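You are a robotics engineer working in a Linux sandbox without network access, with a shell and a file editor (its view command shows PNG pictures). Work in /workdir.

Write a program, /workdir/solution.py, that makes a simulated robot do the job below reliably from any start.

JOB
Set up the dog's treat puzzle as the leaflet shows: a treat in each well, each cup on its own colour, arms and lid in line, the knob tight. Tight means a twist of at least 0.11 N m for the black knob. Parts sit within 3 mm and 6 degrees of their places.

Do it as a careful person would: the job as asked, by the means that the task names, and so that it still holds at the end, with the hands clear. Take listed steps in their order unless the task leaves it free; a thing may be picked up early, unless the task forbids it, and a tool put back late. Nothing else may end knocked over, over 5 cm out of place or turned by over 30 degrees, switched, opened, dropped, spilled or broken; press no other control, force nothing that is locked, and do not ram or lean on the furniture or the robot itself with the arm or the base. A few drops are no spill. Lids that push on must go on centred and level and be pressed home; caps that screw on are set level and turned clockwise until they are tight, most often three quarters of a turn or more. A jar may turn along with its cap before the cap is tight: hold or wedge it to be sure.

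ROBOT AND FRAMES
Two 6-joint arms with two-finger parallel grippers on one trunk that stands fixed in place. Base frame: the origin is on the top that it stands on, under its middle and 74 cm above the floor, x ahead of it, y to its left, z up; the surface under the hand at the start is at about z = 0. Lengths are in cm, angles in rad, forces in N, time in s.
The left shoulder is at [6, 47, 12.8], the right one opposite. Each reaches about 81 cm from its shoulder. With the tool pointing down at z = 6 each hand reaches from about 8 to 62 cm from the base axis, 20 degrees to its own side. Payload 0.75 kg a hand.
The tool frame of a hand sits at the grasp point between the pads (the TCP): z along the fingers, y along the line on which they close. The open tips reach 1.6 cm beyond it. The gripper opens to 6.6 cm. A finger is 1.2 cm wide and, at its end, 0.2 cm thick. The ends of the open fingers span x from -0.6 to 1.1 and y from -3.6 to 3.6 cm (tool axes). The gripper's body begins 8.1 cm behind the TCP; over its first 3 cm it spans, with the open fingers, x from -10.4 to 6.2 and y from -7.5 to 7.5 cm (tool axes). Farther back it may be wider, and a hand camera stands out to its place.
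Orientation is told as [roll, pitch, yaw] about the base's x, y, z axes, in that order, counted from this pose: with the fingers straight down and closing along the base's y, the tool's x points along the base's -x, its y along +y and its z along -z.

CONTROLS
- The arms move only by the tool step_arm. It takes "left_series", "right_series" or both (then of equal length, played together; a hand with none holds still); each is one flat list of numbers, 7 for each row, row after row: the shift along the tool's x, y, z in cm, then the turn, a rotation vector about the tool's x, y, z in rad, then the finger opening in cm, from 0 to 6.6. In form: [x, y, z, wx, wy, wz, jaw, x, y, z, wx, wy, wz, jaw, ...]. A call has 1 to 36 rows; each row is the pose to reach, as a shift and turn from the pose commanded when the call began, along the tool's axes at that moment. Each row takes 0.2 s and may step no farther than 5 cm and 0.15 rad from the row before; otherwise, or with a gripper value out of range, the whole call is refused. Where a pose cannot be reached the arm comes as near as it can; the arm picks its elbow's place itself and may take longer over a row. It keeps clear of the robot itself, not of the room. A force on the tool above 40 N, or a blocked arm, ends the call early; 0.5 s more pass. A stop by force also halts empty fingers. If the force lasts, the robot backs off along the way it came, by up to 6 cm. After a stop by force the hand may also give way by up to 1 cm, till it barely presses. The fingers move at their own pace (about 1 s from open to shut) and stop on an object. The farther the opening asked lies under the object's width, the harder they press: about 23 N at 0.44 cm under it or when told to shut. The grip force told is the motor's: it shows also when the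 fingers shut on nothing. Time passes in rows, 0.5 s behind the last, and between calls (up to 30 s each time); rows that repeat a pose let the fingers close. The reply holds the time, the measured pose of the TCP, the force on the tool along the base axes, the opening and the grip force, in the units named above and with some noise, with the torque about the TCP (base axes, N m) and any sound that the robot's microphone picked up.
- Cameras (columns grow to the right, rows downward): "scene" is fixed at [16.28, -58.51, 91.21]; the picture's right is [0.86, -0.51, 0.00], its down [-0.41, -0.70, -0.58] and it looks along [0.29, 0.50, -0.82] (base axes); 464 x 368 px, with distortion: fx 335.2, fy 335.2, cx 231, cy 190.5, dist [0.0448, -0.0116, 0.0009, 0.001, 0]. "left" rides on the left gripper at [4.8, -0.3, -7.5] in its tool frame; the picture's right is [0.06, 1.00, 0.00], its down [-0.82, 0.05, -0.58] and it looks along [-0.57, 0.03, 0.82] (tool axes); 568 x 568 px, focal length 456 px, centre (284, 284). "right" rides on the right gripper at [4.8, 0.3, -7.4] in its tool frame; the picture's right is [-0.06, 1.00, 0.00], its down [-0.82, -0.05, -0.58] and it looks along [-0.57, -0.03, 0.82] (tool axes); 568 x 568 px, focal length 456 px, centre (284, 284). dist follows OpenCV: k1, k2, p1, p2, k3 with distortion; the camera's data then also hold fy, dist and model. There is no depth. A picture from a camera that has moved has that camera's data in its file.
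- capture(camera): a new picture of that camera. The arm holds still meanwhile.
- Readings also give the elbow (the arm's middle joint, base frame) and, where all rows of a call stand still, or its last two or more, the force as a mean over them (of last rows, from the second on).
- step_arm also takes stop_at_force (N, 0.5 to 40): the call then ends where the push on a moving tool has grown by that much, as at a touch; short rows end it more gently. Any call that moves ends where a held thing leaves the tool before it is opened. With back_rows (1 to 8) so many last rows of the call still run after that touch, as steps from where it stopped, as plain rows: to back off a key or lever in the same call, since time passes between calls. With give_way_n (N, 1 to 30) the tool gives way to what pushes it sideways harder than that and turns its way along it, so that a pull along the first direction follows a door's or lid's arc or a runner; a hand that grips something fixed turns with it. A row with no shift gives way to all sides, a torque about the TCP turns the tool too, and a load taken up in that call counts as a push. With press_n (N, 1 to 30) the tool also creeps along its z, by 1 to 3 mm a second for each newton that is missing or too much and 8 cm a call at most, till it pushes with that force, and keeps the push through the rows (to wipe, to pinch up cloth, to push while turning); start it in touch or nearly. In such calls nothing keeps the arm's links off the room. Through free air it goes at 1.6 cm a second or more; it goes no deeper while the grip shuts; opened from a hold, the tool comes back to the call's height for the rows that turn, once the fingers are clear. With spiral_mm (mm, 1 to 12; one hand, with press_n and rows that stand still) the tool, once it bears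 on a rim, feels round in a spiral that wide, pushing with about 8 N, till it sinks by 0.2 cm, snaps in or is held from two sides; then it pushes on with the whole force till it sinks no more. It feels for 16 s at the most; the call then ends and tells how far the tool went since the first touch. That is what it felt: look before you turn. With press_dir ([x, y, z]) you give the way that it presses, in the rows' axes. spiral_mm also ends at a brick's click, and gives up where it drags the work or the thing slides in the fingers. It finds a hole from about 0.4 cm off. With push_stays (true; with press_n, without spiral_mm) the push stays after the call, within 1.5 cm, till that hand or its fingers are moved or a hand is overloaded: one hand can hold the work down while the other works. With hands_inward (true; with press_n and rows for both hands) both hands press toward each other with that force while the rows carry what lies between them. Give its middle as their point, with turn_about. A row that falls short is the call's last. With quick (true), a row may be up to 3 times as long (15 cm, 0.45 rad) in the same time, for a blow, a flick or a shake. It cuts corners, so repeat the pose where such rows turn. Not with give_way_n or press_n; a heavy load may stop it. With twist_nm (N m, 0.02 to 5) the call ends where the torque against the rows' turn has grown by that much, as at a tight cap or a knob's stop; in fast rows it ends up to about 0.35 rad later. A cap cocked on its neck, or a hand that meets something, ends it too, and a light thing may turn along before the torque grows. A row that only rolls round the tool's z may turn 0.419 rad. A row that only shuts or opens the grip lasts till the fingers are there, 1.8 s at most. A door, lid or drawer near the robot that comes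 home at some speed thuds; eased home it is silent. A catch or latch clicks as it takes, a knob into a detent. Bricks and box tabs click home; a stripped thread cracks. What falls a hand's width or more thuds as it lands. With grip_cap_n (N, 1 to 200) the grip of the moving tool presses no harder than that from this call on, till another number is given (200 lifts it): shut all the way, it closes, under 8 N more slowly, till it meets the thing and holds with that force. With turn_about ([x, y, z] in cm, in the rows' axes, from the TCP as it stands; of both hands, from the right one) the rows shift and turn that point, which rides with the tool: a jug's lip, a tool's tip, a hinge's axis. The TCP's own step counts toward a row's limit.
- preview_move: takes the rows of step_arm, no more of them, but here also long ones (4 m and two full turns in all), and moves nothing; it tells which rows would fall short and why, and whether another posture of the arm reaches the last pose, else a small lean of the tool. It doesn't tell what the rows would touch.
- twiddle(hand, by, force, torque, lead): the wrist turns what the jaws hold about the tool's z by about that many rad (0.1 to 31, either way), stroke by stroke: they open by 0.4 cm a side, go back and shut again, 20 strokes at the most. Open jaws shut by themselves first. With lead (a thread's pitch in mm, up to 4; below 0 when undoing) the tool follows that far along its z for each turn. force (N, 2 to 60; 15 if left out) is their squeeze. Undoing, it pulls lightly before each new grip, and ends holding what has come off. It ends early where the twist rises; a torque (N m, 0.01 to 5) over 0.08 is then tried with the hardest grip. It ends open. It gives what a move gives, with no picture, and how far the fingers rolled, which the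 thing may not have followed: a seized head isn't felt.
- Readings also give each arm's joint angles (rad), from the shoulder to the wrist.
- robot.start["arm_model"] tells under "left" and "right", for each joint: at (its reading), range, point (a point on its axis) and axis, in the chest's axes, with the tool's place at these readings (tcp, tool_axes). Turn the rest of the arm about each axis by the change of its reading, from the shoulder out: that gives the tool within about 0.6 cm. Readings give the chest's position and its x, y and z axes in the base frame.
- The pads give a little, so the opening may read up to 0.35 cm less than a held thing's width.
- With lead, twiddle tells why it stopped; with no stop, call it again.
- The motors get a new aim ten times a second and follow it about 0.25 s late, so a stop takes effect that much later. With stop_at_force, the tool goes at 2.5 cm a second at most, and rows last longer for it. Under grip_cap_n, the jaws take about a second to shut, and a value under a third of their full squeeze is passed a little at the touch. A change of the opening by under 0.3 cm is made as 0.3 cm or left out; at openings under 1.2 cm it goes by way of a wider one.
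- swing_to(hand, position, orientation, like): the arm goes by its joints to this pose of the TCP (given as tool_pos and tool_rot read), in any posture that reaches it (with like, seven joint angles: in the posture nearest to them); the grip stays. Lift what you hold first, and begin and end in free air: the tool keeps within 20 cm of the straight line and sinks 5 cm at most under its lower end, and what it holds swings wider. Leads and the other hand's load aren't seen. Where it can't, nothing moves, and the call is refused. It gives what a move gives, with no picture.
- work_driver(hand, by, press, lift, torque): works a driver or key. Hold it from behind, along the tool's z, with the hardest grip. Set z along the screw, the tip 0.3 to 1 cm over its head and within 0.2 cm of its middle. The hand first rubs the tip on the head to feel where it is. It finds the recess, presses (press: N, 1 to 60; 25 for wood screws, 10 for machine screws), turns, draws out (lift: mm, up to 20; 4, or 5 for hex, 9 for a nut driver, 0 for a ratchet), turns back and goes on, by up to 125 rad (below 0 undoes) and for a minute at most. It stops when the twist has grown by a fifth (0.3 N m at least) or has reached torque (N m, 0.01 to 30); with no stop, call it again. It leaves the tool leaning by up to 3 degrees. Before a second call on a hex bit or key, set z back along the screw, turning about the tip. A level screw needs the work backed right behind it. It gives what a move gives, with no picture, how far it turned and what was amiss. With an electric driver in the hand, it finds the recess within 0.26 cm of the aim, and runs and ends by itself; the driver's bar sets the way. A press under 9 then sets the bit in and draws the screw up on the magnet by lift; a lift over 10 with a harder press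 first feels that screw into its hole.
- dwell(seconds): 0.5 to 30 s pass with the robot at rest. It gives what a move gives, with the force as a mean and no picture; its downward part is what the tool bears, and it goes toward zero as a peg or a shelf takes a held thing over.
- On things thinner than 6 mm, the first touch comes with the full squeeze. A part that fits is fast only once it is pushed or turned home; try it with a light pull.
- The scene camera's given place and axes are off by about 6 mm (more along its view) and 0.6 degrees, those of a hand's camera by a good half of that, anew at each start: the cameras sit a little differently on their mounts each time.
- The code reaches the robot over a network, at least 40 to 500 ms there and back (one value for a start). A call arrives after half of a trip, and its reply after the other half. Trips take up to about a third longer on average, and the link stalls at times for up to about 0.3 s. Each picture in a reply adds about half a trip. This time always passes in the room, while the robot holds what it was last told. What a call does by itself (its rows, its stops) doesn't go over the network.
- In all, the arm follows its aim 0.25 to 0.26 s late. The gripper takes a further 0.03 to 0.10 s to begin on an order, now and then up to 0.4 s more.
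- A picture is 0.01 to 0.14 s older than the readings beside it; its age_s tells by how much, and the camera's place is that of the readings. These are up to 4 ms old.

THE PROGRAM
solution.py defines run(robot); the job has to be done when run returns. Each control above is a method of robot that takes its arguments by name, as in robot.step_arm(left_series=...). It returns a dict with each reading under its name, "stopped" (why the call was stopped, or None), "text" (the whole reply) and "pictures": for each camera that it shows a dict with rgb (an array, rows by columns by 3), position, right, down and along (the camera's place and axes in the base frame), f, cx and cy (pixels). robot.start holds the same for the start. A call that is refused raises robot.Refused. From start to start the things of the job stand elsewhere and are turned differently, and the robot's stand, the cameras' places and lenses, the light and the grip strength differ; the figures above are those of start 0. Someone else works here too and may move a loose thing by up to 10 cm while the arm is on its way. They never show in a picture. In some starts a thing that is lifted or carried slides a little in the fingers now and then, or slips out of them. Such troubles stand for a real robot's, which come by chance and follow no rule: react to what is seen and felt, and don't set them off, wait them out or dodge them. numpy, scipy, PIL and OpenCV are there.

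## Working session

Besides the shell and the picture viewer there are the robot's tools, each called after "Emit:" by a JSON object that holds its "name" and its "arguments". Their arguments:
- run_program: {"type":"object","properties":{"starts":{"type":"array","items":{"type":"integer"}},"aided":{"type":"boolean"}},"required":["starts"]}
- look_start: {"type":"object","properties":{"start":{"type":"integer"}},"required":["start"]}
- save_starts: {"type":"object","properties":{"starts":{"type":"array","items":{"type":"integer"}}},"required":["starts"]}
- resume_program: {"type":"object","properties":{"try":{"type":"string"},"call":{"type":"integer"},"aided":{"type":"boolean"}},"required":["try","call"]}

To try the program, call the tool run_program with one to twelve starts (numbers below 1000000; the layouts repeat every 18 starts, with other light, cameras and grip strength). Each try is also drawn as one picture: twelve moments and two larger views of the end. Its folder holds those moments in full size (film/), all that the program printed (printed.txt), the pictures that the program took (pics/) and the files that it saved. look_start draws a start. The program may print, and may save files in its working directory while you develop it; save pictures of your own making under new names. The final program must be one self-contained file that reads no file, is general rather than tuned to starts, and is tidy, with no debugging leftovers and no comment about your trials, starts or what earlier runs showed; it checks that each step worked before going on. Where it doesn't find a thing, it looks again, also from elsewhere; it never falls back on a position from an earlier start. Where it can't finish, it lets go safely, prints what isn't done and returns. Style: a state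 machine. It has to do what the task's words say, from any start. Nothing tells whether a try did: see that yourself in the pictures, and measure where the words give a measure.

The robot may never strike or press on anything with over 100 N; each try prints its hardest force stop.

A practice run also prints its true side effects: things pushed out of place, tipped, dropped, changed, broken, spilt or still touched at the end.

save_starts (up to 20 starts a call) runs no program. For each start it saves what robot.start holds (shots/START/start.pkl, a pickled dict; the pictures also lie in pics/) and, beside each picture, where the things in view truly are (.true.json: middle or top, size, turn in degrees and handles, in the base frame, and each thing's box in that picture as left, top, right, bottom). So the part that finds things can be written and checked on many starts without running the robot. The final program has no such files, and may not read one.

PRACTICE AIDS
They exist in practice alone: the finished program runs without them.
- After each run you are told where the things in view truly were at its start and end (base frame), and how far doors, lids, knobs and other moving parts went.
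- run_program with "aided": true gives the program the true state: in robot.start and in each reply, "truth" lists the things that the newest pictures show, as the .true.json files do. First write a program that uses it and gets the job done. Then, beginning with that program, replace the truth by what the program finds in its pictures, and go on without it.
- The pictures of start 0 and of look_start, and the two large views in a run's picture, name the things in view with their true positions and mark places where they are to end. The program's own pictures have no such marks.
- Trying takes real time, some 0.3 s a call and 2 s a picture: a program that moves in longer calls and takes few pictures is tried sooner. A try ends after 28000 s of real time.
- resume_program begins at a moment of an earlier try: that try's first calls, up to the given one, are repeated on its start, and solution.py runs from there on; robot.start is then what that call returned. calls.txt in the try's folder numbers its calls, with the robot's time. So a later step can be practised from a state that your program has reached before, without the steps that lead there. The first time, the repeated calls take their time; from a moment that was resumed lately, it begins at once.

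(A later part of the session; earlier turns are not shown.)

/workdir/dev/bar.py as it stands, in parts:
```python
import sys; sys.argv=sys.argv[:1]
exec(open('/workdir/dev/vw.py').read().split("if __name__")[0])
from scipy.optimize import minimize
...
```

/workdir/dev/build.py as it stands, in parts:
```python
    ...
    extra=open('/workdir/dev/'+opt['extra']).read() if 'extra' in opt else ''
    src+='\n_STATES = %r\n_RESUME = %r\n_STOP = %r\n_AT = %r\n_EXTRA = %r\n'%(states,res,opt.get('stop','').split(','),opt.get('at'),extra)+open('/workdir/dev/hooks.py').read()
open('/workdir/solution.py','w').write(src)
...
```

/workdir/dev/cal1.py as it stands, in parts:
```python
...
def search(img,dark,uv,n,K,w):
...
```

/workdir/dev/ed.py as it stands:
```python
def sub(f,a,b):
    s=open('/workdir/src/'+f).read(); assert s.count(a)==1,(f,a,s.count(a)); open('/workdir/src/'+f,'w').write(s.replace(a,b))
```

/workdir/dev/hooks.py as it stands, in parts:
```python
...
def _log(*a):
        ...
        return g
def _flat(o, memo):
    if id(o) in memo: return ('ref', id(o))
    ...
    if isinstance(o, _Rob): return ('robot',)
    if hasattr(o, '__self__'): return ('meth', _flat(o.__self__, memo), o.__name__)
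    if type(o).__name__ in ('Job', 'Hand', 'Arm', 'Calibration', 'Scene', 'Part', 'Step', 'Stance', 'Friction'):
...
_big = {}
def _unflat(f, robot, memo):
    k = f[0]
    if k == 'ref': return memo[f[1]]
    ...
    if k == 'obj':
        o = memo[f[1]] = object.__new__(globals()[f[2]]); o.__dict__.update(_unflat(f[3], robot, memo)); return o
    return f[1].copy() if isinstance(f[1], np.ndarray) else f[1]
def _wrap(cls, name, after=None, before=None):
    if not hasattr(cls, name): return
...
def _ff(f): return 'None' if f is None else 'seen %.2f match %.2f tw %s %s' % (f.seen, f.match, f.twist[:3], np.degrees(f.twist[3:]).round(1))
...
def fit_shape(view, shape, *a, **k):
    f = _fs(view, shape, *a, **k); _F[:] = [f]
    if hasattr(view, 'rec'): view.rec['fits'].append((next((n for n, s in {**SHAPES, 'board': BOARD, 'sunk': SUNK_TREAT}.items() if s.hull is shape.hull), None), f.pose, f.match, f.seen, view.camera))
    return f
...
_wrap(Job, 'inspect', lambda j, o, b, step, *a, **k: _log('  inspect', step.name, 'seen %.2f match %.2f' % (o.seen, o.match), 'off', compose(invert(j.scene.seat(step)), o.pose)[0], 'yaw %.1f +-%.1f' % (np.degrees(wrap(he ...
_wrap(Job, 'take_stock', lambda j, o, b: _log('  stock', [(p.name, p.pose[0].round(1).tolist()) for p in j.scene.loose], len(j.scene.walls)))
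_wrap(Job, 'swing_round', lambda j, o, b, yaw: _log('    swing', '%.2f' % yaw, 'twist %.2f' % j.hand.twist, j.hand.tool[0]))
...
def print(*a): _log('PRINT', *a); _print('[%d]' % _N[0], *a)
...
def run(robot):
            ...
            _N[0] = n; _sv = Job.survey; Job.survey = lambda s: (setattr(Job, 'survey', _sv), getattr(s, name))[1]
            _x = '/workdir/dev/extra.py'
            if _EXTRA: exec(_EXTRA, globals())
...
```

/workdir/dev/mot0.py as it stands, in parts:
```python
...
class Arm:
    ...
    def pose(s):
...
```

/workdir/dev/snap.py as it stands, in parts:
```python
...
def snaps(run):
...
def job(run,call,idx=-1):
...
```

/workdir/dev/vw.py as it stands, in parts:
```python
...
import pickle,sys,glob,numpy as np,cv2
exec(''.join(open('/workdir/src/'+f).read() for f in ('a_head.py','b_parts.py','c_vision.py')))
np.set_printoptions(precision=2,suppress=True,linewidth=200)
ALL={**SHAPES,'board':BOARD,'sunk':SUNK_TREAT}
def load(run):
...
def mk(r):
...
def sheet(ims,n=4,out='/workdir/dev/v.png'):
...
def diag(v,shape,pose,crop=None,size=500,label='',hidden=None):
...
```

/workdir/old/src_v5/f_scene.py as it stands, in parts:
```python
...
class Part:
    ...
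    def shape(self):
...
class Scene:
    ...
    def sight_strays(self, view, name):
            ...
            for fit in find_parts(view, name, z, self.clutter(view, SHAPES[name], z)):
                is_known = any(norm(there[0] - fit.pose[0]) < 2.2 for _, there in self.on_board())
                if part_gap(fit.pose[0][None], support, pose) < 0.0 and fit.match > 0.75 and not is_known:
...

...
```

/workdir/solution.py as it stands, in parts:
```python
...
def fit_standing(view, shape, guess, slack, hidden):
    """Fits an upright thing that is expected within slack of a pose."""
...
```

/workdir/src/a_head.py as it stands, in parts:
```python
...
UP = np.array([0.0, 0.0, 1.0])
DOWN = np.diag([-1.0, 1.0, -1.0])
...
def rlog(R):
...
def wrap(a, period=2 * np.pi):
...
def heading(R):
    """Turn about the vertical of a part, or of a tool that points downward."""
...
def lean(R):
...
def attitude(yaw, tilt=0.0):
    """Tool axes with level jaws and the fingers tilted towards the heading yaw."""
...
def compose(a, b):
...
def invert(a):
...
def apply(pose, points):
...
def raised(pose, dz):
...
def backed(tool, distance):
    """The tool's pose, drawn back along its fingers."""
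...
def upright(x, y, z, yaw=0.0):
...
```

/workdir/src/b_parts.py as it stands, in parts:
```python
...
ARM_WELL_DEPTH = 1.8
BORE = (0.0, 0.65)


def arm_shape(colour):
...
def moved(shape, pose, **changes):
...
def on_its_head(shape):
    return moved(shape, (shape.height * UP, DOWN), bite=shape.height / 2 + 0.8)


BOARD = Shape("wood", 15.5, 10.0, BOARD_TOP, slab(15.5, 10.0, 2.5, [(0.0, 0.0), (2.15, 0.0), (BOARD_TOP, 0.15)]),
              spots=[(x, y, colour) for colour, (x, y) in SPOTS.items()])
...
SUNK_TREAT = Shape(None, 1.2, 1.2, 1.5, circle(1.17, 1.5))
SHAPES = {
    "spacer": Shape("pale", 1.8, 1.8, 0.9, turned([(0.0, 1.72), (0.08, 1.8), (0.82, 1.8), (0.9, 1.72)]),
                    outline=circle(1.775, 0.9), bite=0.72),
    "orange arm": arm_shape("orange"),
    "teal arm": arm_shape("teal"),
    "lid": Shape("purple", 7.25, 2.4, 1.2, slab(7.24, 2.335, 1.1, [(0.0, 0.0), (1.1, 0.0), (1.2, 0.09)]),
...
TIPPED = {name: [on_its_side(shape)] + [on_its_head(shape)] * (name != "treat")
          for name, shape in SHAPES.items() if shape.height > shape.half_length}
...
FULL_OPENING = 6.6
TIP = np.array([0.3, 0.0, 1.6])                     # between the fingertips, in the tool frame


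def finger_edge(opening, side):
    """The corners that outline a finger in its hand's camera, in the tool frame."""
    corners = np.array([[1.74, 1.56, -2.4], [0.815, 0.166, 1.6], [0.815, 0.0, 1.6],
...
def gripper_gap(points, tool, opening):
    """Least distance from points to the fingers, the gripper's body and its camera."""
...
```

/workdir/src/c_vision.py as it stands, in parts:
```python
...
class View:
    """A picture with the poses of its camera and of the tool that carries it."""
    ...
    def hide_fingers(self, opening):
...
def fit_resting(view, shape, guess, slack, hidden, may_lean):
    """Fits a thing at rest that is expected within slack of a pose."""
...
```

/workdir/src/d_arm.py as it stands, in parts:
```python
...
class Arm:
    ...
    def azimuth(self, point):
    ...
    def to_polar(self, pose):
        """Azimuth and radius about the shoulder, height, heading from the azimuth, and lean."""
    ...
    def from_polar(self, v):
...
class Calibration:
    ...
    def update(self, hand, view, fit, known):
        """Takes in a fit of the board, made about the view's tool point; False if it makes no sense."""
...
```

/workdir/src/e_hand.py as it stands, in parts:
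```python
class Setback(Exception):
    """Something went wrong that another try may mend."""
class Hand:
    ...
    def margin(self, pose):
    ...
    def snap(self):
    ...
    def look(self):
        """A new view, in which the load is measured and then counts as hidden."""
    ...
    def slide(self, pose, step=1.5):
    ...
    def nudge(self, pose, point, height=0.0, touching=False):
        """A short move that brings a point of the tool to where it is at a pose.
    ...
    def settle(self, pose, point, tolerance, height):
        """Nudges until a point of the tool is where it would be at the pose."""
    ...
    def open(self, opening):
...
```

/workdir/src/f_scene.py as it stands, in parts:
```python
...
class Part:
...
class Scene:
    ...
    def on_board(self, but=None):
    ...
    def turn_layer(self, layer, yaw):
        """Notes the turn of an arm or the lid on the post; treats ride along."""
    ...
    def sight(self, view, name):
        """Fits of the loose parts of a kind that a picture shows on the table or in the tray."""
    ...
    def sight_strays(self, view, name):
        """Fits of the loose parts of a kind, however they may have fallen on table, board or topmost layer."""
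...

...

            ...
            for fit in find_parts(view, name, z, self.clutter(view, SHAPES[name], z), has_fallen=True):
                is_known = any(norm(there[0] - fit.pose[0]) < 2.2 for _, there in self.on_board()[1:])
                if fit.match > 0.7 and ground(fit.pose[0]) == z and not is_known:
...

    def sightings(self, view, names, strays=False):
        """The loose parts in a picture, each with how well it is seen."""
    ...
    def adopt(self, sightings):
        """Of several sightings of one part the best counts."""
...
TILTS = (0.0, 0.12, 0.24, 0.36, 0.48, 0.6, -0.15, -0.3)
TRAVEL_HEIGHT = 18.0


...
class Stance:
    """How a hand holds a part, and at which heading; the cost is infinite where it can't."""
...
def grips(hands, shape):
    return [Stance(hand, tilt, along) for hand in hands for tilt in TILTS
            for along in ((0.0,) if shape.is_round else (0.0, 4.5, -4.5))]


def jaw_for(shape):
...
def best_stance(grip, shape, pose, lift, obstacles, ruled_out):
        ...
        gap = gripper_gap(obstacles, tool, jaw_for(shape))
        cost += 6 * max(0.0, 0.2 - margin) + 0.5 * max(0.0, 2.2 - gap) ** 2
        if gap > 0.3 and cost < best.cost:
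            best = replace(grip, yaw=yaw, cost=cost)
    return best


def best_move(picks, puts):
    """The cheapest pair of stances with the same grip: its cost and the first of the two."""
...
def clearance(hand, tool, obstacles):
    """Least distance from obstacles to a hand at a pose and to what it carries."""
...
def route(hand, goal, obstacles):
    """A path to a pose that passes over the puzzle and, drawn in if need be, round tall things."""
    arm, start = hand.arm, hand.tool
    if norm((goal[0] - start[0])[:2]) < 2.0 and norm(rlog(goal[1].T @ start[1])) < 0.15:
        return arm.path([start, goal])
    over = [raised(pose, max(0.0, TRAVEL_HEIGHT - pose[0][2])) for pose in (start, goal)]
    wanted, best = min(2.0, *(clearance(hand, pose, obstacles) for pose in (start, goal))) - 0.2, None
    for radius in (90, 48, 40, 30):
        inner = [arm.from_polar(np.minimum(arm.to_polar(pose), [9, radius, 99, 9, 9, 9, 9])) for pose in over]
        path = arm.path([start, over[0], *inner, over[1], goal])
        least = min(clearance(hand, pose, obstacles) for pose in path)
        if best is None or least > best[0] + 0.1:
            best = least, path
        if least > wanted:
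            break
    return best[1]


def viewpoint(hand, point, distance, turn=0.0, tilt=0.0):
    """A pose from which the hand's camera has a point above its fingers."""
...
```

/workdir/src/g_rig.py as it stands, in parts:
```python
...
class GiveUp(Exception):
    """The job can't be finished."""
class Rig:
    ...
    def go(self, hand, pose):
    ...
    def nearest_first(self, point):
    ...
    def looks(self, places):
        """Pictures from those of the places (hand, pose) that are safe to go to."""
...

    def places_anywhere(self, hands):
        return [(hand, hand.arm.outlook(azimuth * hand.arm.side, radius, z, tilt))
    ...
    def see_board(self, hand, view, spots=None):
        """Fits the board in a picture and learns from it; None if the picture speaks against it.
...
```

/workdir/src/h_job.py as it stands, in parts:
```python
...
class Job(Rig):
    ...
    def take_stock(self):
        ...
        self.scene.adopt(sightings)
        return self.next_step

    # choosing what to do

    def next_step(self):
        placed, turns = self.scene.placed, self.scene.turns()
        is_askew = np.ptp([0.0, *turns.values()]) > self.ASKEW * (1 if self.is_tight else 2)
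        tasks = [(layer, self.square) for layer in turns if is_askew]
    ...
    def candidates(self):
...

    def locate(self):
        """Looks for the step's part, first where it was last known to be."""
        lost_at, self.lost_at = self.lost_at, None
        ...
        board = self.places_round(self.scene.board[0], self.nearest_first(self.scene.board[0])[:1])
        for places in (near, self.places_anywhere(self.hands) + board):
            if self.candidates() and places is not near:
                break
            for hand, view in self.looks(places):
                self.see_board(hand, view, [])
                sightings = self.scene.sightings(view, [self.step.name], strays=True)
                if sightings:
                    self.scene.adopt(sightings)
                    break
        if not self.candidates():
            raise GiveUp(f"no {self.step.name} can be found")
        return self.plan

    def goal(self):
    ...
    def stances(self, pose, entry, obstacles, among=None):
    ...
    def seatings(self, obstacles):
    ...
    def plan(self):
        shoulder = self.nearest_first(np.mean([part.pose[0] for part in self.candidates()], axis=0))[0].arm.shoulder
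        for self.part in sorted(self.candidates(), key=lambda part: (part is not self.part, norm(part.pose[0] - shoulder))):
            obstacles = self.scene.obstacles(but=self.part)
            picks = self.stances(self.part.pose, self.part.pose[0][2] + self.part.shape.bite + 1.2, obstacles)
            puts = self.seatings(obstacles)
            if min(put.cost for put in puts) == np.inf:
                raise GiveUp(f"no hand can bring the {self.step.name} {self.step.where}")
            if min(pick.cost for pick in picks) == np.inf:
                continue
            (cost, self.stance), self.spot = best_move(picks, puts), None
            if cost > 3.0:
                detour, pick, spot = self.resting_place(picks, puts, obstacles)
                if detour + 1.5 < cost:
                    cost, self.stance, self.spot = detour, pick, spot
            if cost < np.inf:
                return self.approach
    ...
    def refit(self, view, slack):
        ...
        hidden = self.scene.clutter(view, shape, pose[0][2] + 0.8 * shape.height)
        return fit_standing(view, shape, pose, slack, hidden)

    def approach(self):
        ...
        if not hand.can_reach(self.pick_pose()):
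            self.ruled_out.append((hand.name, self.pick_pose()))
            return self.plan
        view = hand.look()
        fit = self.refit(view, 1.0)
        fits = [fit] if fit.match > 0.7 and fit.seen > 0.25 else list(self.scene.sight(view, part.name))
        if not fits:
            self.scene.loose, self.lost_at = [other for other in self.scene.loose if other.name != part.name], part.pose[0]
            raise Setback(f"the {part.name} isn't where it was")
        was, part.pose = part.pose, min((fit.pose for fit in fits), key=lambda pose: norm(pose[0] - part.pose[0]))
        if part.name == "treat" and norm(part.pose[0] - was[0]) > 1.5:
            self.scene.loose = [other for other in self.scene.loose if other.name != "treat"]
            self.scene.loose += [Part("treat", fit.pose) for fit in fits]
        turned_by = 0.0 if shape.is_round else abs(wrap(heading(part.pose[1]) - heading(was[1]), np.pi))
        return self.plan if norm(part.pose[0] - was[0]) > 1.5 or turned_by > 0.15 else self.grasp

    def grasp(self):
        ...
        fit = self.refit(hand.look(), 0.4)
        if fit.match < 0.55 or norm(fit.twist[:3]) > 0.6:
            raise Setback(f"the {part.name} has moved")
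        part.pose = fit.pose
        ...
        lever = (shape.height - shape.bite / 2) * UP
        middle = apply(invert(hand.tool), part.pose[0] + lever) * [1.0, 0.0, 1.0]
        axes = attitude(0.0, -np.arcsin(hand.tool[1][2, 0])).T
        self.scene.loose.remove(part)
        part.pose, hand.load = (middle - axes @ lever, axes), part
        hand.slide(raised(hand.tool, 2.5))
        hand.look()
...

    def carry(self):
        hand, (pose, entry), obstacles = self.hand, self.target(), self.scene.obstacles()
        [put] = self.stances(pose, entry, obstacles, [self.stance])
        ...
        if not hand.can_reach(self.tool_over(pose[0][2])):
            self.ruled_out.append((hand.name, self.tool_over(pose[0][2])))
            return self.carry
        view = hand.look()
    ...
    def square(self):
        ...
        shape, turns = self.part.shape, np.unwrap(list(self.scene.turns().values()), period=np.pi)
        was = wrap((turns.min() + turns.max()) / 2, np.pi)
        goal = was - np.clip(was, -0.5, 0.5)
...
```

```bash
cd /workdir && cat > /tmp/e2.py <<'EOF'
import sys; sys.path.insert(0,'/workdir/dev')
from ed import sub
sub('f_scene.py','self.on_board()[1:])','self.on_board())')
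sub('f_scene.py','''TRAVEL_HEIGHT = 18.0
''','''RIGHTING_TILTS = (-0.3, -0.45, -0.6)                # a tipped part is taken at one of these,
RIGHTED_TILT = 0.87                                 # and set down at this
TRAVEL_HEIGHT = 18.0
LOAD_HEIGHTS = (5.0, 8.0, 11.0, 14.5)               # of a carried part's underside
''')
sub('f_scene.py','''    return [Stance(hand, tilt, along) for hand in hands for tilt in TILTS
            for along in ((0.0,) if shape.is_round else (0.0, 4.5, -4.5))]
''','''    return [Stance(hand, tilt, along) for hand in hands for tilt in TILTS + RIGHTING_TILTS[1:] * shape.is_tipped
            for along in (0.0, 4.5, -4.5) if abs(along) < shape.half_length]
''')
sub('f_scene.py','''        cost += 6 * max(0.0, 0.2 - margin) + 0.5 * max(0.0, 2.2 - gap) ** 2
''','''        cost += 6 * max(0.0, 0.2 - margin) + 0.5 * max(0.0, 2.2 - gap) ** 2
        if shape.is_tipped:
            is_backward = not shape.is_round and np.cos(yaw - heading(pose[1])) < 0.0
            cost += 3.0 + abs(grip.tilt) if grip.tilt not in RIGHTING_TILTS else 6.0 * is_backward + grip.tilt + 0.6
''')
sub('f_scene.py','''    """A path to a pose that passes over the puzzle and, drawn in if need be, round tall things."""''',
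'''    """A path to a pose that passes over the puzzle and, drawn in if need be, round tall things.

    A load is carried no higher than it has to be.
    """''')
sub('f_scene.py','''    over = [raised(pose, max(0.0, TRAVEL_HEIGHT - pose[0][2])) for pose in (start, goal)]
    wanted, best = min(2.0, *(clearance(hand, pose, obstacles) for pose in (start, goal))) - 0.2, None
    for radius in (90, 48, 40, 30):
        inner = [arm.from_polar(np.minimum(arm.to_polar(pose), [9, radius, 99, 9, 9, 9, 9])) for pose in over]
        path = arm.path([start, over[0], *inner, over[1], goal])
        least = min(clearance(hand, pose, obstacles) for pose in path)
        if best is None or least > best[0] + 0.1:
            best = least, path
        if least > wanted:
            break
    return best[1]
''','''    heights = np.subtract(LOAD_HEIGHTS, start[1][2] @ hand.load.pose[0]) if hand.load else [TRAVEL_HEIGHT]

    def ends_at(height):
        return [raised(pose, max(0.0, height - pose[0][2])) for pose in (start, goal)]

    wanted, best = min(2.2, *(clearance(hand, pose, obstacles) for pose in ends_at(heights[-1]))) - 0.2, None
    for height, radius in product(heights, (90, 48, 40, 30)):
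        ends = ends_at(height)
        inner = [arm.from_polar(np.minimum(arm.to_polar(pose), [9, radius, 99, 9, 9, 9, 9])) for pose in ends]
        way = [ends[0], *inner, ends[1]]
        least = min(clearance(hand, pose, obstacles) for pose in ends[:1] + arm.path(way))
        if best is None or least > best[0] + 0.1 or least > wanted:
            best = least, way
        if least > wanted:
            break
    return arm.path([start, *best[1], goal])
''')
# ---- job
sub('h_job.py','''        shoulder = self.nearest_first(np.mean([part.pose[0] for part in self.candidates()], axis=0))[0].arm.shoulder
        for self.part in sorted(self.candidates(), key=lambda part: (part is not self.part, norm(part.pose[0] - shoulder))):
            obstacles = self.scene.obstacles(but=self.part)
            picks = self.stances(self.part.pose, self.part.pose[0][2] + self.part.shape.bite + 1.2, obstacles)
            puts = self.seatings(obstacles)
            if min(put.cost for put in puts) == np.inf:
                raise GiveUp(f"no hand can bring the {self.step.name} {self.step.where}")
            if min(pick.cost for pick in picks) == np.inf:
                continue
            (cost, self.stance), self.spot = best_move(picks, puts), None
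''','''        shoulder = self.nearest_first(np.mean([part.pose[0] for part in self.candidates()], axis=0))[0].arm.shoulder
        for self.part in sorted(self.candidates(), key=lambda part: (
                part is not self.part, part.pose[0][2] < 1.5, norm(part.pose[0] - shoulder))):
            obstacles = self.scene.obstacles(but=self.part)
            picks = self.stances(self.part.pose, self.part.pose[0][2] + self.part.shape.bite + 1.2, obstacles)
            self.stance, self.spot = min(picks, key=lambda pick: pick.cost), None
            if self.stance.cost == np.inf:
                continue
            if self.part.shape.is_tipped:
                return self.approach
            puts = self.seatings(obstacles)
            if min(put.cost for put in puts) == np.inf:
                raise GiveUp(f"no hand can bring the {self.step.name} {self.step.where}")
            cost, self.stance = best_move(picks, puts)
''')
sub('h_job.py','''        return fit_standing(view, shape, pose, slack, hidden)
''','''        return fit_resting(view, shape, pose, slack, hidden, may_lean=lean(pose[1]) > 0.03)

    def rule_out(self, tool):
        self.ruled_out.append((self.hand.name, tool))
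''')
sub('h_job.py','''            self.ruled_out.append((hand.name, self.pick_pose()))
            return self.plan
        view = hand.look()
        fit = self.refit(view, 1.0)
        fits = [fit] if fit.match > 0.7 and fit.seen > 0.25 else list(self.scene.sight(view, part.name))
        if not fits:
            self.scene.loose, self.lost_at = [other for other in self.scene.loose if other.name != part.name], part.pose[0]
            raise Setback(f"the {part.name} isn't where it was")
        was, part.pose = part.pose, min((fit.pose for fit in fits), key=lambda pose: norm(pose[0] - part.pose[0]))
        if part.name == "treat" and norm(part.pose[0] - was[0]) > 1.5:
            self.scene.loose = [other for other in self.scene.loose if other.name != "treat"]
            self.scene.loose += [Part("treat", fit.pose) for fit in fits]
        turned_by = 0.0 if shape.is_round else abs(wrap(heading(part.pose[1]) - heading(was[1]), np.pi))
        return self.plan if norm(part.pose[0] - was[0]) > 1.5 or turned_by > 0.15 else self.grasp
''','''            self.rule_out(self.pick_pose())
            return self.plan
        view = hand.look()
        fit = self.refit(view, 1.0)
        if fit.match > 0.7 and fit.seen > 0.25:
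            was, part.pose = part.pose, fit.pose
            turned_by = 0.0 if shape.is_round else abs(wrap(heading(part.pose[1]) - heading(was[1]), np.pi))
            return self.plan if norm(part.pose[0] - was[0]) > 1.5 or turned_by > 0.15 else self.grasp
        self.scene.loose = [other for other in self.scene.loose if other.name != part.name]
        self.scene.adopt(self.scene.sightings(view, [part.name], strays=True))
        if not self.candidates():
            self.lost_at = part.pose[0]
            self.rule_out(self.pick_pose())
            raise Setback(f"the {part.name} isn't where it was")
        self.part = min(self.candidates(), key=lambda other: norm(other.pose[0] - part.pose[0]))
        return self.plan
''')
sub('h_job.py','''        if fit.match < 0.55 or norm(fit.twist[:3]) > 0.6:
            raise''','''        if norm(fit.twist[:3]) > 0.6 or fit.match < (0.35 if norm(fit.twist[:3]) < 0.25 else 0.55):
            self.rule_out(self.pick_pose())
            raise''')
sub('h_job.py','''        middle = apply(invert(hand.tool), part.pose[0] + lever) * [1.0, 0.0, 1.0]
        axes = attitude(0.0, -np.arcsin(hand.tool[1][2, 0])).T
        self.scene.loose.remove(part)
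        part.pose, hand.load = (middle - axes @ lever, axes), part
''','''        held = compose(invert(hand.tool), part.pose)
        axes = attitude(0.0, -np.arcsin(held[1][0, 2])).T
        self.scene.loose.remove(part)
        part.pose, hand.load = (apply(held, lever) * [1.0, 0.0, 1.0] - axes @ lever, axes), part
''')
sub('h_job.py','''    def carry(self):
        hand, (pose''','''    def righting_pose(self):
        """The tool's pose that sets a tipped part down in the open, turned about the line of the jaws if it can be."""
        hand, part, room = self.hand, self.part, self.scene.room(self.part)
        tilt = RIGHTED_TILT if self.stance.tilt in RIGHTING_TILTS else 0.0
        lowest = np.vstack([apply(part.pose, part.shape.hull), LOW_CORNERS]) @ attitude(0.0, tilt)[2]
        obstacles, ways = self.scene.obstacles(), []
        for (i, j), side in product(np.argwhere(room[::3, ::3] > part.shape.half_width + 1.5) * 3, (-1, 1)):
            spot = self.scene.CELLS[i, j]
            tool = spot + (0.2 - lowest.min()) * UP, attitude(hand.arm.azimuth(spot) + side * np.pi / 2, tilt)
            reach = norm((spot - hand.arm.shoulder)[:2])
            if 30 < reach < 52 and tool[0][0] > 15 and hand.margin(tool) > 0.1:
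                ways.append((0.1 * norm(spot - hand.tool[0]) - min(room[i, j], 9.0), tool))
        for _, tool in sorted(ways, key=lambda way: way[0]):
            if min(gripper_gap(obstacles, backed(tool, back), FULL_OPENING) for back in (0, 5)) > 2.0:
                return tool
        raise GiveUp(f"there is no room to stand the {part.name} up")

    def stand_up(self):
        """Sets a tipped part down so that it falls on its next face, and looks how it came to rest."""
        hand, tool = self.hand, self.righting_pose()
        self.go(hand, raised(tool, 4.0))
        hand.settle(raised(tool, 0.6), TIP, 1.0, 0.4)
        hand.nudge(tool, TIP, touching=True)
        hand.open(jaw_for(self.part.shape))
        hand.load, self.lost_at = None, apply(hand.tool, TIP) * [1.0, 1.0, 0.0]
        hand.slide(raised(backed(hand.tool, 4.0), 3.0))
        return self.locate

    def carry(self):
        if self.part.shape.is_tipped:
            return self.stand_up
        hand, (pose''')
sub('h_job.py','''            self.ruled_out.append((hand.name, self.tool_over(pose[0][2])))
''','''            self.rule_out(self.tool_over(pose[0][2]))
''')
sub('h_job.py','''        was = wrap((turns.min()''','''        if np.ptp(turns) > 0.85:
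            raise GiveUp("the arms stand too far apart for the fingers")
        was = wrap((turns.min()''')
sub('h_job.py','''                return self.next_step
        raise Setback("the arms and the lid can't be made out")
''','''                return self.next_step
        turns = self.scene.turns()
        for layer, above in reversed(list(zip(turns, list(turns)[1:]))):
            if layer in unseen:
                self.scene.turn_layer(layer, self.scene.turns()[above])
        raise Setback("the arms and the lid can't be made out")
''')
sub('b_parts.py','''in the tool frame


def finger_edge''','''in the tool frame
LOW_CORNERS = np.array([[0.9, 0.0, 1.6], [6.5, 0.0, -6.5]])     # of fingers and camera, when they tilt ahead


def finger_edge''')
EOF
python3 /tmp/e2.py && cat > /tmp/e3.py <<'EOF'
s=open('/workdir/dev/hooks.py').read()
s=s.replace("o = memo[f[1]] = object.__new__(globals()[f[2]]); o.__dict__.update(_unflat(f[3], robot, memo)); return o",
"""o = memo[f[1]] = object.__new__(globals()[f[2]]); o.__dict__.update(_unflat(f[3], robot, memo))
        if f[2] == 'Part': o.shape = _SH[o.__dict__.get('shape') or o.name]
        return o""")
s=s.replace("    if hasattr(o, '__self__')","    if isinstance(o, Shape): return ('val', _sname(o))\n    if hasattr(o, '__self__')")
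s=s.replace("def _unflat(f, robot, memo):","""def _unflat(f, robot, memo):
    _SH = {**SHAPES, **{n + '/' + str(i): s for n, l in TIPPED.items() for i, s in enumerate(l)}}""")
s=s.replace("def _flat(o, memo):","""_ALL = {**SHAPES, 'board': BOARD, 'sunk': SUNK_TREAT, **{n + '/' + str(i): s for n, l in TIPPED.items() for i, s in enumerate(l)}}
def _sname(shape): return next((n for n, s in _ALL.items() if s.hull is shape.hull), None)
def _flat(o, memo):""")
s=s.replace("(next((n for n, s in {**SHAPES, 'board': BOARD, 'sunk': SUNK_TREAT}.items() if s.hull is shape.hull), None), f.pose","(_sname(shape), f.pose")
s=s.replace("_wrap(Job, 'take_stock'","""_wrap(Scene, 'adopt', lambda s, o, b, sg: sg and len(sg) < 12 and _log('  adopt', [(_sname(p.shape), p.pose[0].round(1).tolist(), 'yaw %.0f lean %.0f' % (np.degrees(heading(p.pose[1])), np.degrees(lean(p.pose[1])))) for _, p in sg]))
_wrap(Job, 'refit', lambda j, o, b, *a: _log('  refit', _sname(o.shape), _ff(o)))
_wrap(Job, 'take_stock'""")
open('/workdir/dev/hooks.py','w').write(s)
s=open('/workdir/dev/vw.py').read()
s=s.replace("'sunk':SUNK_TREAT}","'sunk':SUNK_TREAT,**{n+'/'+str(i):s for n,l in TIPPED.items() for i,s in enumerate(l)}}")
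open('/workdir/dev/vw.py','w').write(s)
EOF
python3 /tmp/e3.py; cat > dev/stray.py <<'EOF'
"""stray.py RUN [name-filter] [from to step]: what sight_strays finds in recorded views"""
import sys,time
exec(open('/workdir/dev/snap.py').read())
from vw import load
run=sys.argv[1]; R=load(run); S=snaps(run)
lo,hi,st=map(int,sys.argv[2:5]); only=sys.argv[5:] 
for c in [c for c in R if lo<=c<=hi][::st]:
    r=R[c]; n=max(s[0] for s in S if s[0]<c); j=job(run,n)
    if not j.knows_board: continue
    v=View(dict(r['pic'],rgb=cv2.imread(r['file'])[...,::-1].copy()),r['gains'],r['reading'],r['tool'],r['camera']); v.hide_fingers(r['opening'])
    h=[h for h in j.hands if h.name==r['hand']][0]
    if h.load or j.at in('grasp','grip_knob','release'): continue
    t=time.time(); out=[]
    for name in only or SHAPES:
        for f in j.scene.sight_strays(v,name):
            known=[p for p in j.scene.loose if p.name==name and norm(p.pose[0]-f.pose[0])<1.5]
            if only or not known or f.shape.is_tipped or lean(f.pose[1])>.03:
                out.append('%s%s %s %s m%.2f s%.2f lean %.0f yaw %.0f'%('' if known else 'NEW ',name,'' if not f.shape.is_tipped else 'head' if f.shape.is_round else 'side',f.pose[0].round(1),f.match,f.seen,np.degrees(lean(f.pose[1])),np.degrees(heading(f.pose[1]))))
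    if out or only: print(c,j.at,'%.1fs'%(time.time()-t),' | '.join(out))
EOF
python3 dev/build.py; python3 dev/stray.py 024_start10 540 600 1 "red cup";  python3 dev/stray.py 024_start7 650 740 1 "green cup" | grep green
```

```text
2149 lines
543 locate 0.0s 
545 locate 0.4s NEW red cup side [ 38.9 -29.1   0.2] m0.82 s0.56 lean 0 yaw -102
548 locate 0.1s NEW red cup side [ 38.9 -29.3   0.2] m0.86 s0.50 lean 0 yaw -102
550 locate 0.0s 
553 locate 0.0s 
555 locate 0.0s 
557 locate 0.0s 
559 locate 0.0s 
561 locate 0.0s 
564 locate 0.0s 
566 locate 0.2s NEW red cup side [ 39.  -29.2   0.2] m1.00 s1.00 lean 0 yaw 78
568 locate 0.0s 
570 locate 0.0s 
573 locate 0.0s 
575 locate 0.0s 
577 locate 0.0s 
579 locate 0.0s 
582 locate 0.3s NEW red cup side [ 38.8 -29.2   0.1] m0.84 s1.00 lean 0 yaw -102
584 locate 0.2s NEW red cup side [ 38.9 -29.4   0.1] m0.97 s0.86 lean 0 yaw 79
586 locate 0.0s 
589 locate 0.0s 
591 locate 0.0s 
593 locate 0.0s 
595 locate 0.0s 
597 locate 0.0s 
600 locate 0.0s 
677 approach 0.1s green cup  [ 36.2 -49.9  -0.1] m1.00 s1.00 lean 0 yaw 5
710 locate 0.1s NEW green cup side [ 48.3 -54.2   0.1] m1.00 s0.46 lean 0 yaw 169
717 locate 0.3s NEW green cup head [ 48.6 -54.1   0.1] m0.85 s1.00 lean 0 yaw -0
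724 locate 0.3s NEW green cup head [ 48.6 -54.7  -0.1] m1.00 s1.00 lean 8 yaw -0
731 locate 0.3s NEW green cup head [ 48.6 -54.7  -0.1] m1.00 s1.00 lean 8 yaw -0
```

```bash
cd /workdir && cat > /tmp/t.py <<'EOF'
import sys; sys.path.insert(0,'/workdir/dev')
from vw import *
R=load('024_start7'); ims=[]
sh=TIPPED['green cup'][1]
for c,crop in ((713,(140,0,260)),(736,(140,0,260)),(717,(220,90,130))):
    v=mk(R[c])
    for ml in (False,True):
        f=fit_resting(v,sh,upright(48.6,-54.2,0.0),1.0,None,ml); print(c,f.match,f.seen,f.pose[0],np.degrees(rlog(f.pose[1])))
        if not ml: ims.append(diag(v,sh,f.pose,crop,420))
sheet(ims)
EOF
python3 /tmp/t.py
```

```text
713 0.6363636363636364 0.9166666666666666 [ 48.67 -54.19   0.03] [-0. -0. -0.]
713 0.6607142857142857 0.9333333333333333 [ 48.76 -54.26  -0.  ] [-1.34 -1.86  0.  ]
736 0.7291666666666666 0.8 [ 48.64 -54.16  -0.07] [0. 0. 0.]
736 0.7346938775510204 0.8166666666666667 [ 48.68 -54.2   -0.09] [-0.76 -0.74  0.  ]
717 0.8833333333333333 1.0 [ 48.64 -54.17  -0.04] [-0.  0.  0.]
717 1.0 1.0 [ 48.66 -54.66  -0.19] [-7.63 -0.19  0.  ]
```

View /workdir/dev/v.png

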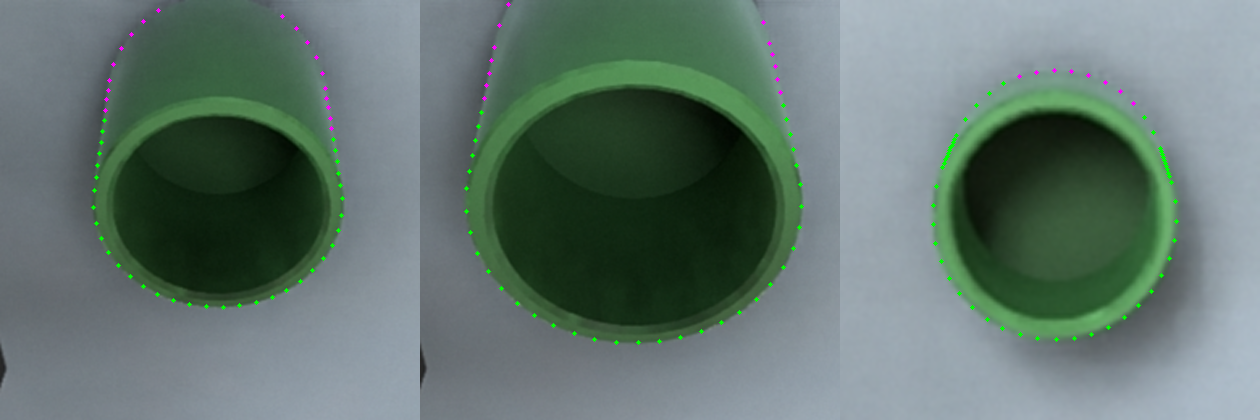

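```bash
cd /workdir && cat > /tmp/e4.py <<'EOF'
import sys; sys.path.insert(0,'/workdir/dev')
from ed import sub
sub('b_parts.py','''    return moved(shape, (shape.height * UP, DOWN), bite=shape.height / 2 + 0.8)
''','''    mouth = [(0.0, shape.half_width - CUP_WALL)] if shape.ends else []
    return moved(shape, (shape.height * UP, DOWN), holes=mouth, bite=shape.height / 2 + 0.8)
''')
sub('b_parts.py','''BORE = (0.0, 0.65)
''','''BORE = (0.0, 0.65)
CUP_WALL = 0.3
''')
sub('g_rig.py','''    def places_anywhere(''','''    def places_along(self, pose):
        """Poses from which a camera looks at one end of a lying part."""
        return [(hand, viewpoint(hand, pose[0] + 2.0 * UP, 25, wrap(heading(pose[1]) - hand.arm.azimuth(pose[0]), np.pi) + more, 0.35))
                for hand in self.nearest_first(pose[0]) for more in (0.0, 0.5, -0.5, np.pi)]

    def places_anywhere(''')
sub('h_job.py','''        for places in (near, self.places_anywhere(self.hands) + board):
            if self.candidates() and places is not near:
                break
            for hand, view in self.looks(places):
                self.see_board(hand, view, [])
                sightings = self.scene.sightings(view, [self.step.name], strays=True)
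                if sightings:
                    self.scene.adopt(sightings)
                    break
        if not self.candidates():
            raise GiveUp(f"no {self.step.name} can be found")
        return self.plan
''','''        self.search(near)
        if not self.candidates():
            self.search(self.places_anywhere(self.hands) + board)
        if not self.candidates():
            raise GiveUp(f"no {self.step.name} can be found")
        for part in self.candidates():
            if part.shape.ends and not part.shape.is_round:
                self.search(self.places_along(part.pose))
        return self.plan
''')
sub('h_job.py','''    def locate(self):
''','''    def search(self, places):
        for hand, view in self.looks(places):
            self.see_board(hand, view, [])
            sightings = self.scene.sightings(view, [self.step.name], strays=True)
            if sightings:
                return self.scene.adopt(sightings)

    def locate(self):
''')
EOF
python3 /tmp/e4.py; for r in 024_start4 024_start13 024_start9; do echo $r; python3 dev/stray.py $r 20 700 2 | cut -c1-260 | head -24; done
```

```text
024_start4
25 calibrate 0.3s NEW lid  [50.8 36.9  0.2] m0.97 s0.71 lean 0 yaw 122 | NEW knob side [35.3 31.8  0.3] m1.00 s0.56 lean 0 yaw 8
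34 calibrate 0.5s NEW spacer  [28.5 30.9  0.2] m1.00 s1.00 lean 0 yaw 39 | NEW orange arm  [30.1 18.6  0.1] m0.99 s1.00 lean 0 yaw 83 | NEW teal arm  [34.5 49.3  0.2] m1.00 s1.00 lean 0 yaw 38 | NEW lid  [50.6 37.4  0.2] m1.00 s1.00 lean 0 yaw 122 | NEW knob  
45 calibrate 0.4s NEW orange arm  [30.3 18.6  0.1] m1.00 s0.57 lean 0 yaw 83 | NEW knob side [ 43.4 -24.6   0.2] m0.78 s0.79 lean 0 yaw -155 | NEW treat  [ 44.5 -27.6   0.2] m1.00 s0.70 lean 0 yaw 122
82 approach 0.5s NEW knob side [ 39.9 -19.3   0.4] m0.74 s1.00 lean 0 yaw -108
109 check 1.3s NEW knob side [101.6 -28.7   0.1] m0.99 s0.49 lean 0 yaw -172 | NEW treat  [73.6 20.4  0.2] m1.00 s0.48 lean 0 yaw 29
275 approach 0.6s NEW knob  [42.5 27.7  0.2] m1.00 s1.00 lean 0 yaw 142
296 check 2.1s NEW knob side [ 70.8 -50.1   0.2] m0.76 s1.00 lean 0 yaw -150
415 check 1.1s NEW treat side [58.2 -0.9  0.7] m0.80 s0.46 lean 17 yaw -14
024_start13
28 calibrate 0.3s NEW orange arm  [14.2 26.  -0. ] m1.00 s0.90 lean 0 yaw 54 | NEW teal arm  [38.2 35.1  0.1] m0.98 s1.00 lean 0 yaw 33
33 calibrate 0.1s NEW spacer  [40.8 23.1  0.2] m1.00 s0.57 lean 0 yaw 171
39 calibrate 0.5s NEW knob side [ 45.5 -24.7   0.2] m0.76 s1.00 lean 0 yaw 98 | NEW treat  [ 46.  -41.7   0.2] m1.00 s0.65 lean 0 yaw 110 | NEW treat  [ 40.  -41.4   0.2] m1.00 s1.00 lean 0 yaw 96 | NEW treat  [ 46.1 -36.    0.2] m1.00 s1.00 lean 0 yaw 110 | N
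44 calibrate 0.5s NEW treat  [ 46.  -41.8   0.2] m1.00 s0.53 lean 0 yaw 104 | NEW treat  [ 40.2 -35.7   0.2] m1.00 s1.00 lean 0 yaw 95 | NEW treat  [ 46.1 -36.    0.2] m1.00 s1.00 lean 0 yaw 103 | NEW treat  [ 40.2 -30.5   0.2] m1.00 s1.00 lean 0 yaw 96 | NEW 
48 calibrate 0.8s NEW spacer  [55.8  4.9  0.3] m0.78 s0.75 lean 19 yaw 68 | NEW knob side [ 86.7 -38.8   0.2] m0.80 s0.54 lean 0 yaw 63 | NEW knob side [ 45.  -27.9   0.2] m0.77 s0.73 lean 0 yaw -105 | NEW treat  [88.5 -5.4  0.2] m1.00 s1.00 lean 0 yaw 171 | N
73 check 1.0s NEW knob side [ 65.8 -48.5   0.3] m0.71 s0.89 lean 0 yaw -151 | NEW knob side [ 44.5 -33.8   0.2] m0.94 s0.68 lean 0 yaw -37 | NEW knob side [ 45.9 -24.5   0.3] m0.73 s1.00 lean 0 yaw 64
266 check 1.3s NEW knob  [100.7 -54.    0.2] m0.90 s1.00 lean 0 yaw 143 | NEW knob side [ 82.8 -33.4   0. ] m0.99 s1.00 lean 0 yaw 150 | NEW knob side [ 45.3 -24.4   0.1] m0.79 s0.76 lean 0 yaw 90
410 see_stack 1.3s NEW knob side [107.3 -50.7   0.2] m0.81 s0.46 lean 0 yaw 54 | NEW knob side [ 90.3 -33.6  -1.2] m0.93 s1.00 lean 9 yaw 153
459 approach 0.5s NEW knob side [ 14.6 -40.6   0.2] m0.93 s0.57 lean 0 yaw -108
499 locate 0.4s NEW treat  [ 46.2 -24.2   0.2] m1.00 s1.00 lean 0 yaw 25 | NEW treat  [ 45.7 -30.    0.2] m1.00 s1.00 lean 0 yaw 23
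024_start9
28 calibrate 0.2s NEW spacer  [19.6 41.5  0.2] m0.93 s1.00 lean 0 yaw 26 | NEW orange arm  [26.1 26.2  0.1] m0.99 s1.00 lean 0 yaw 107 | NEW teal arm  [28.6  8.8  0.2] m1.00 s1.00 lean 0 yaw 173 | NEW lid  [24.5 39.6  0.3] m0.90 s0.99 lean 0 yaw 173 | NEW trea
33 calibrate 0.5s NEW spacer  [46.9 12.9  0.2] m0.92 s1.00 lean 0 yaw 71 | NEW teal arm  [28.5  8.7  0.1] m0.97 s1.00 lean 0 yaw 172
39 calibrate 0.6s NEW teal arm  [28.6  9.   0.2] m1.00 s0.50 lean 0 yaw 172 | NEW treat side [ 46.4 -39.5   0.1] m1.00 s0.46 lean 28 yaw 108 | NEW treat  [ 41.  -39.9   0.2] m1.00 s0.82 lean 0 yaw 115 | NEW treat  [ 46.7 -35.2   0.2] m1.00 s1.00 lean 0 yaw 118
44 calibrate 0.3s NEW teal arm  [28.5  8.8  0. ] m1.00 s0.67 lean 0 yaw 172 | NEW knob side [ -9.5 -23.5   0.2] m0.76 s1.00 lean 0 yaw 27 | NEW yellow cup  [ 19.  -35.5   0.1] m1.00 s1.00 lean 0 yaw 82 | NEW blue cup  [ 27.8 -32.7   0.1] m1.00 s1.00 lean 0 yaw
48 calibrate 0.3s NEW spacer  [ 63.5 -54.5   0.2] m0.81 s0.60 lean 0 yaw 43 | NEW teal arm  [28.4  9.  -0.1] m1.00 s0.64 lean 0 yaw 172 | NEW treat  [ 45.9 -45.2   0.2] m1.00 s1.00 lean 0 yaw 124 | NEW treat  [ 46.4 -39.6   0.2] m1.00 s1.00 lean 0 yaw 123 | NE
93 check 0.8s NEW spacer  [ 42.5 -44.6   0.2] m0.72 s1.00 lean 0 yaw 114 | NEW spacer  [ 43.7 -39.3  -0. ] m0.73 s1.00 lean 15 yaw 114 | NEW knob side [ 69.5 -52.6   0.2] m0.81 s1.00 lean 0 yaw -148
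497 locate 0.5s NEW knob side [29.8 60.9  0.2] m0.82 s1.00 lean 0 yaw 92
658 check 0.7s NEW spacer  [ 12.6 -67.9   0.2] m0.82 s1.00 lean 0 yaw 176
```

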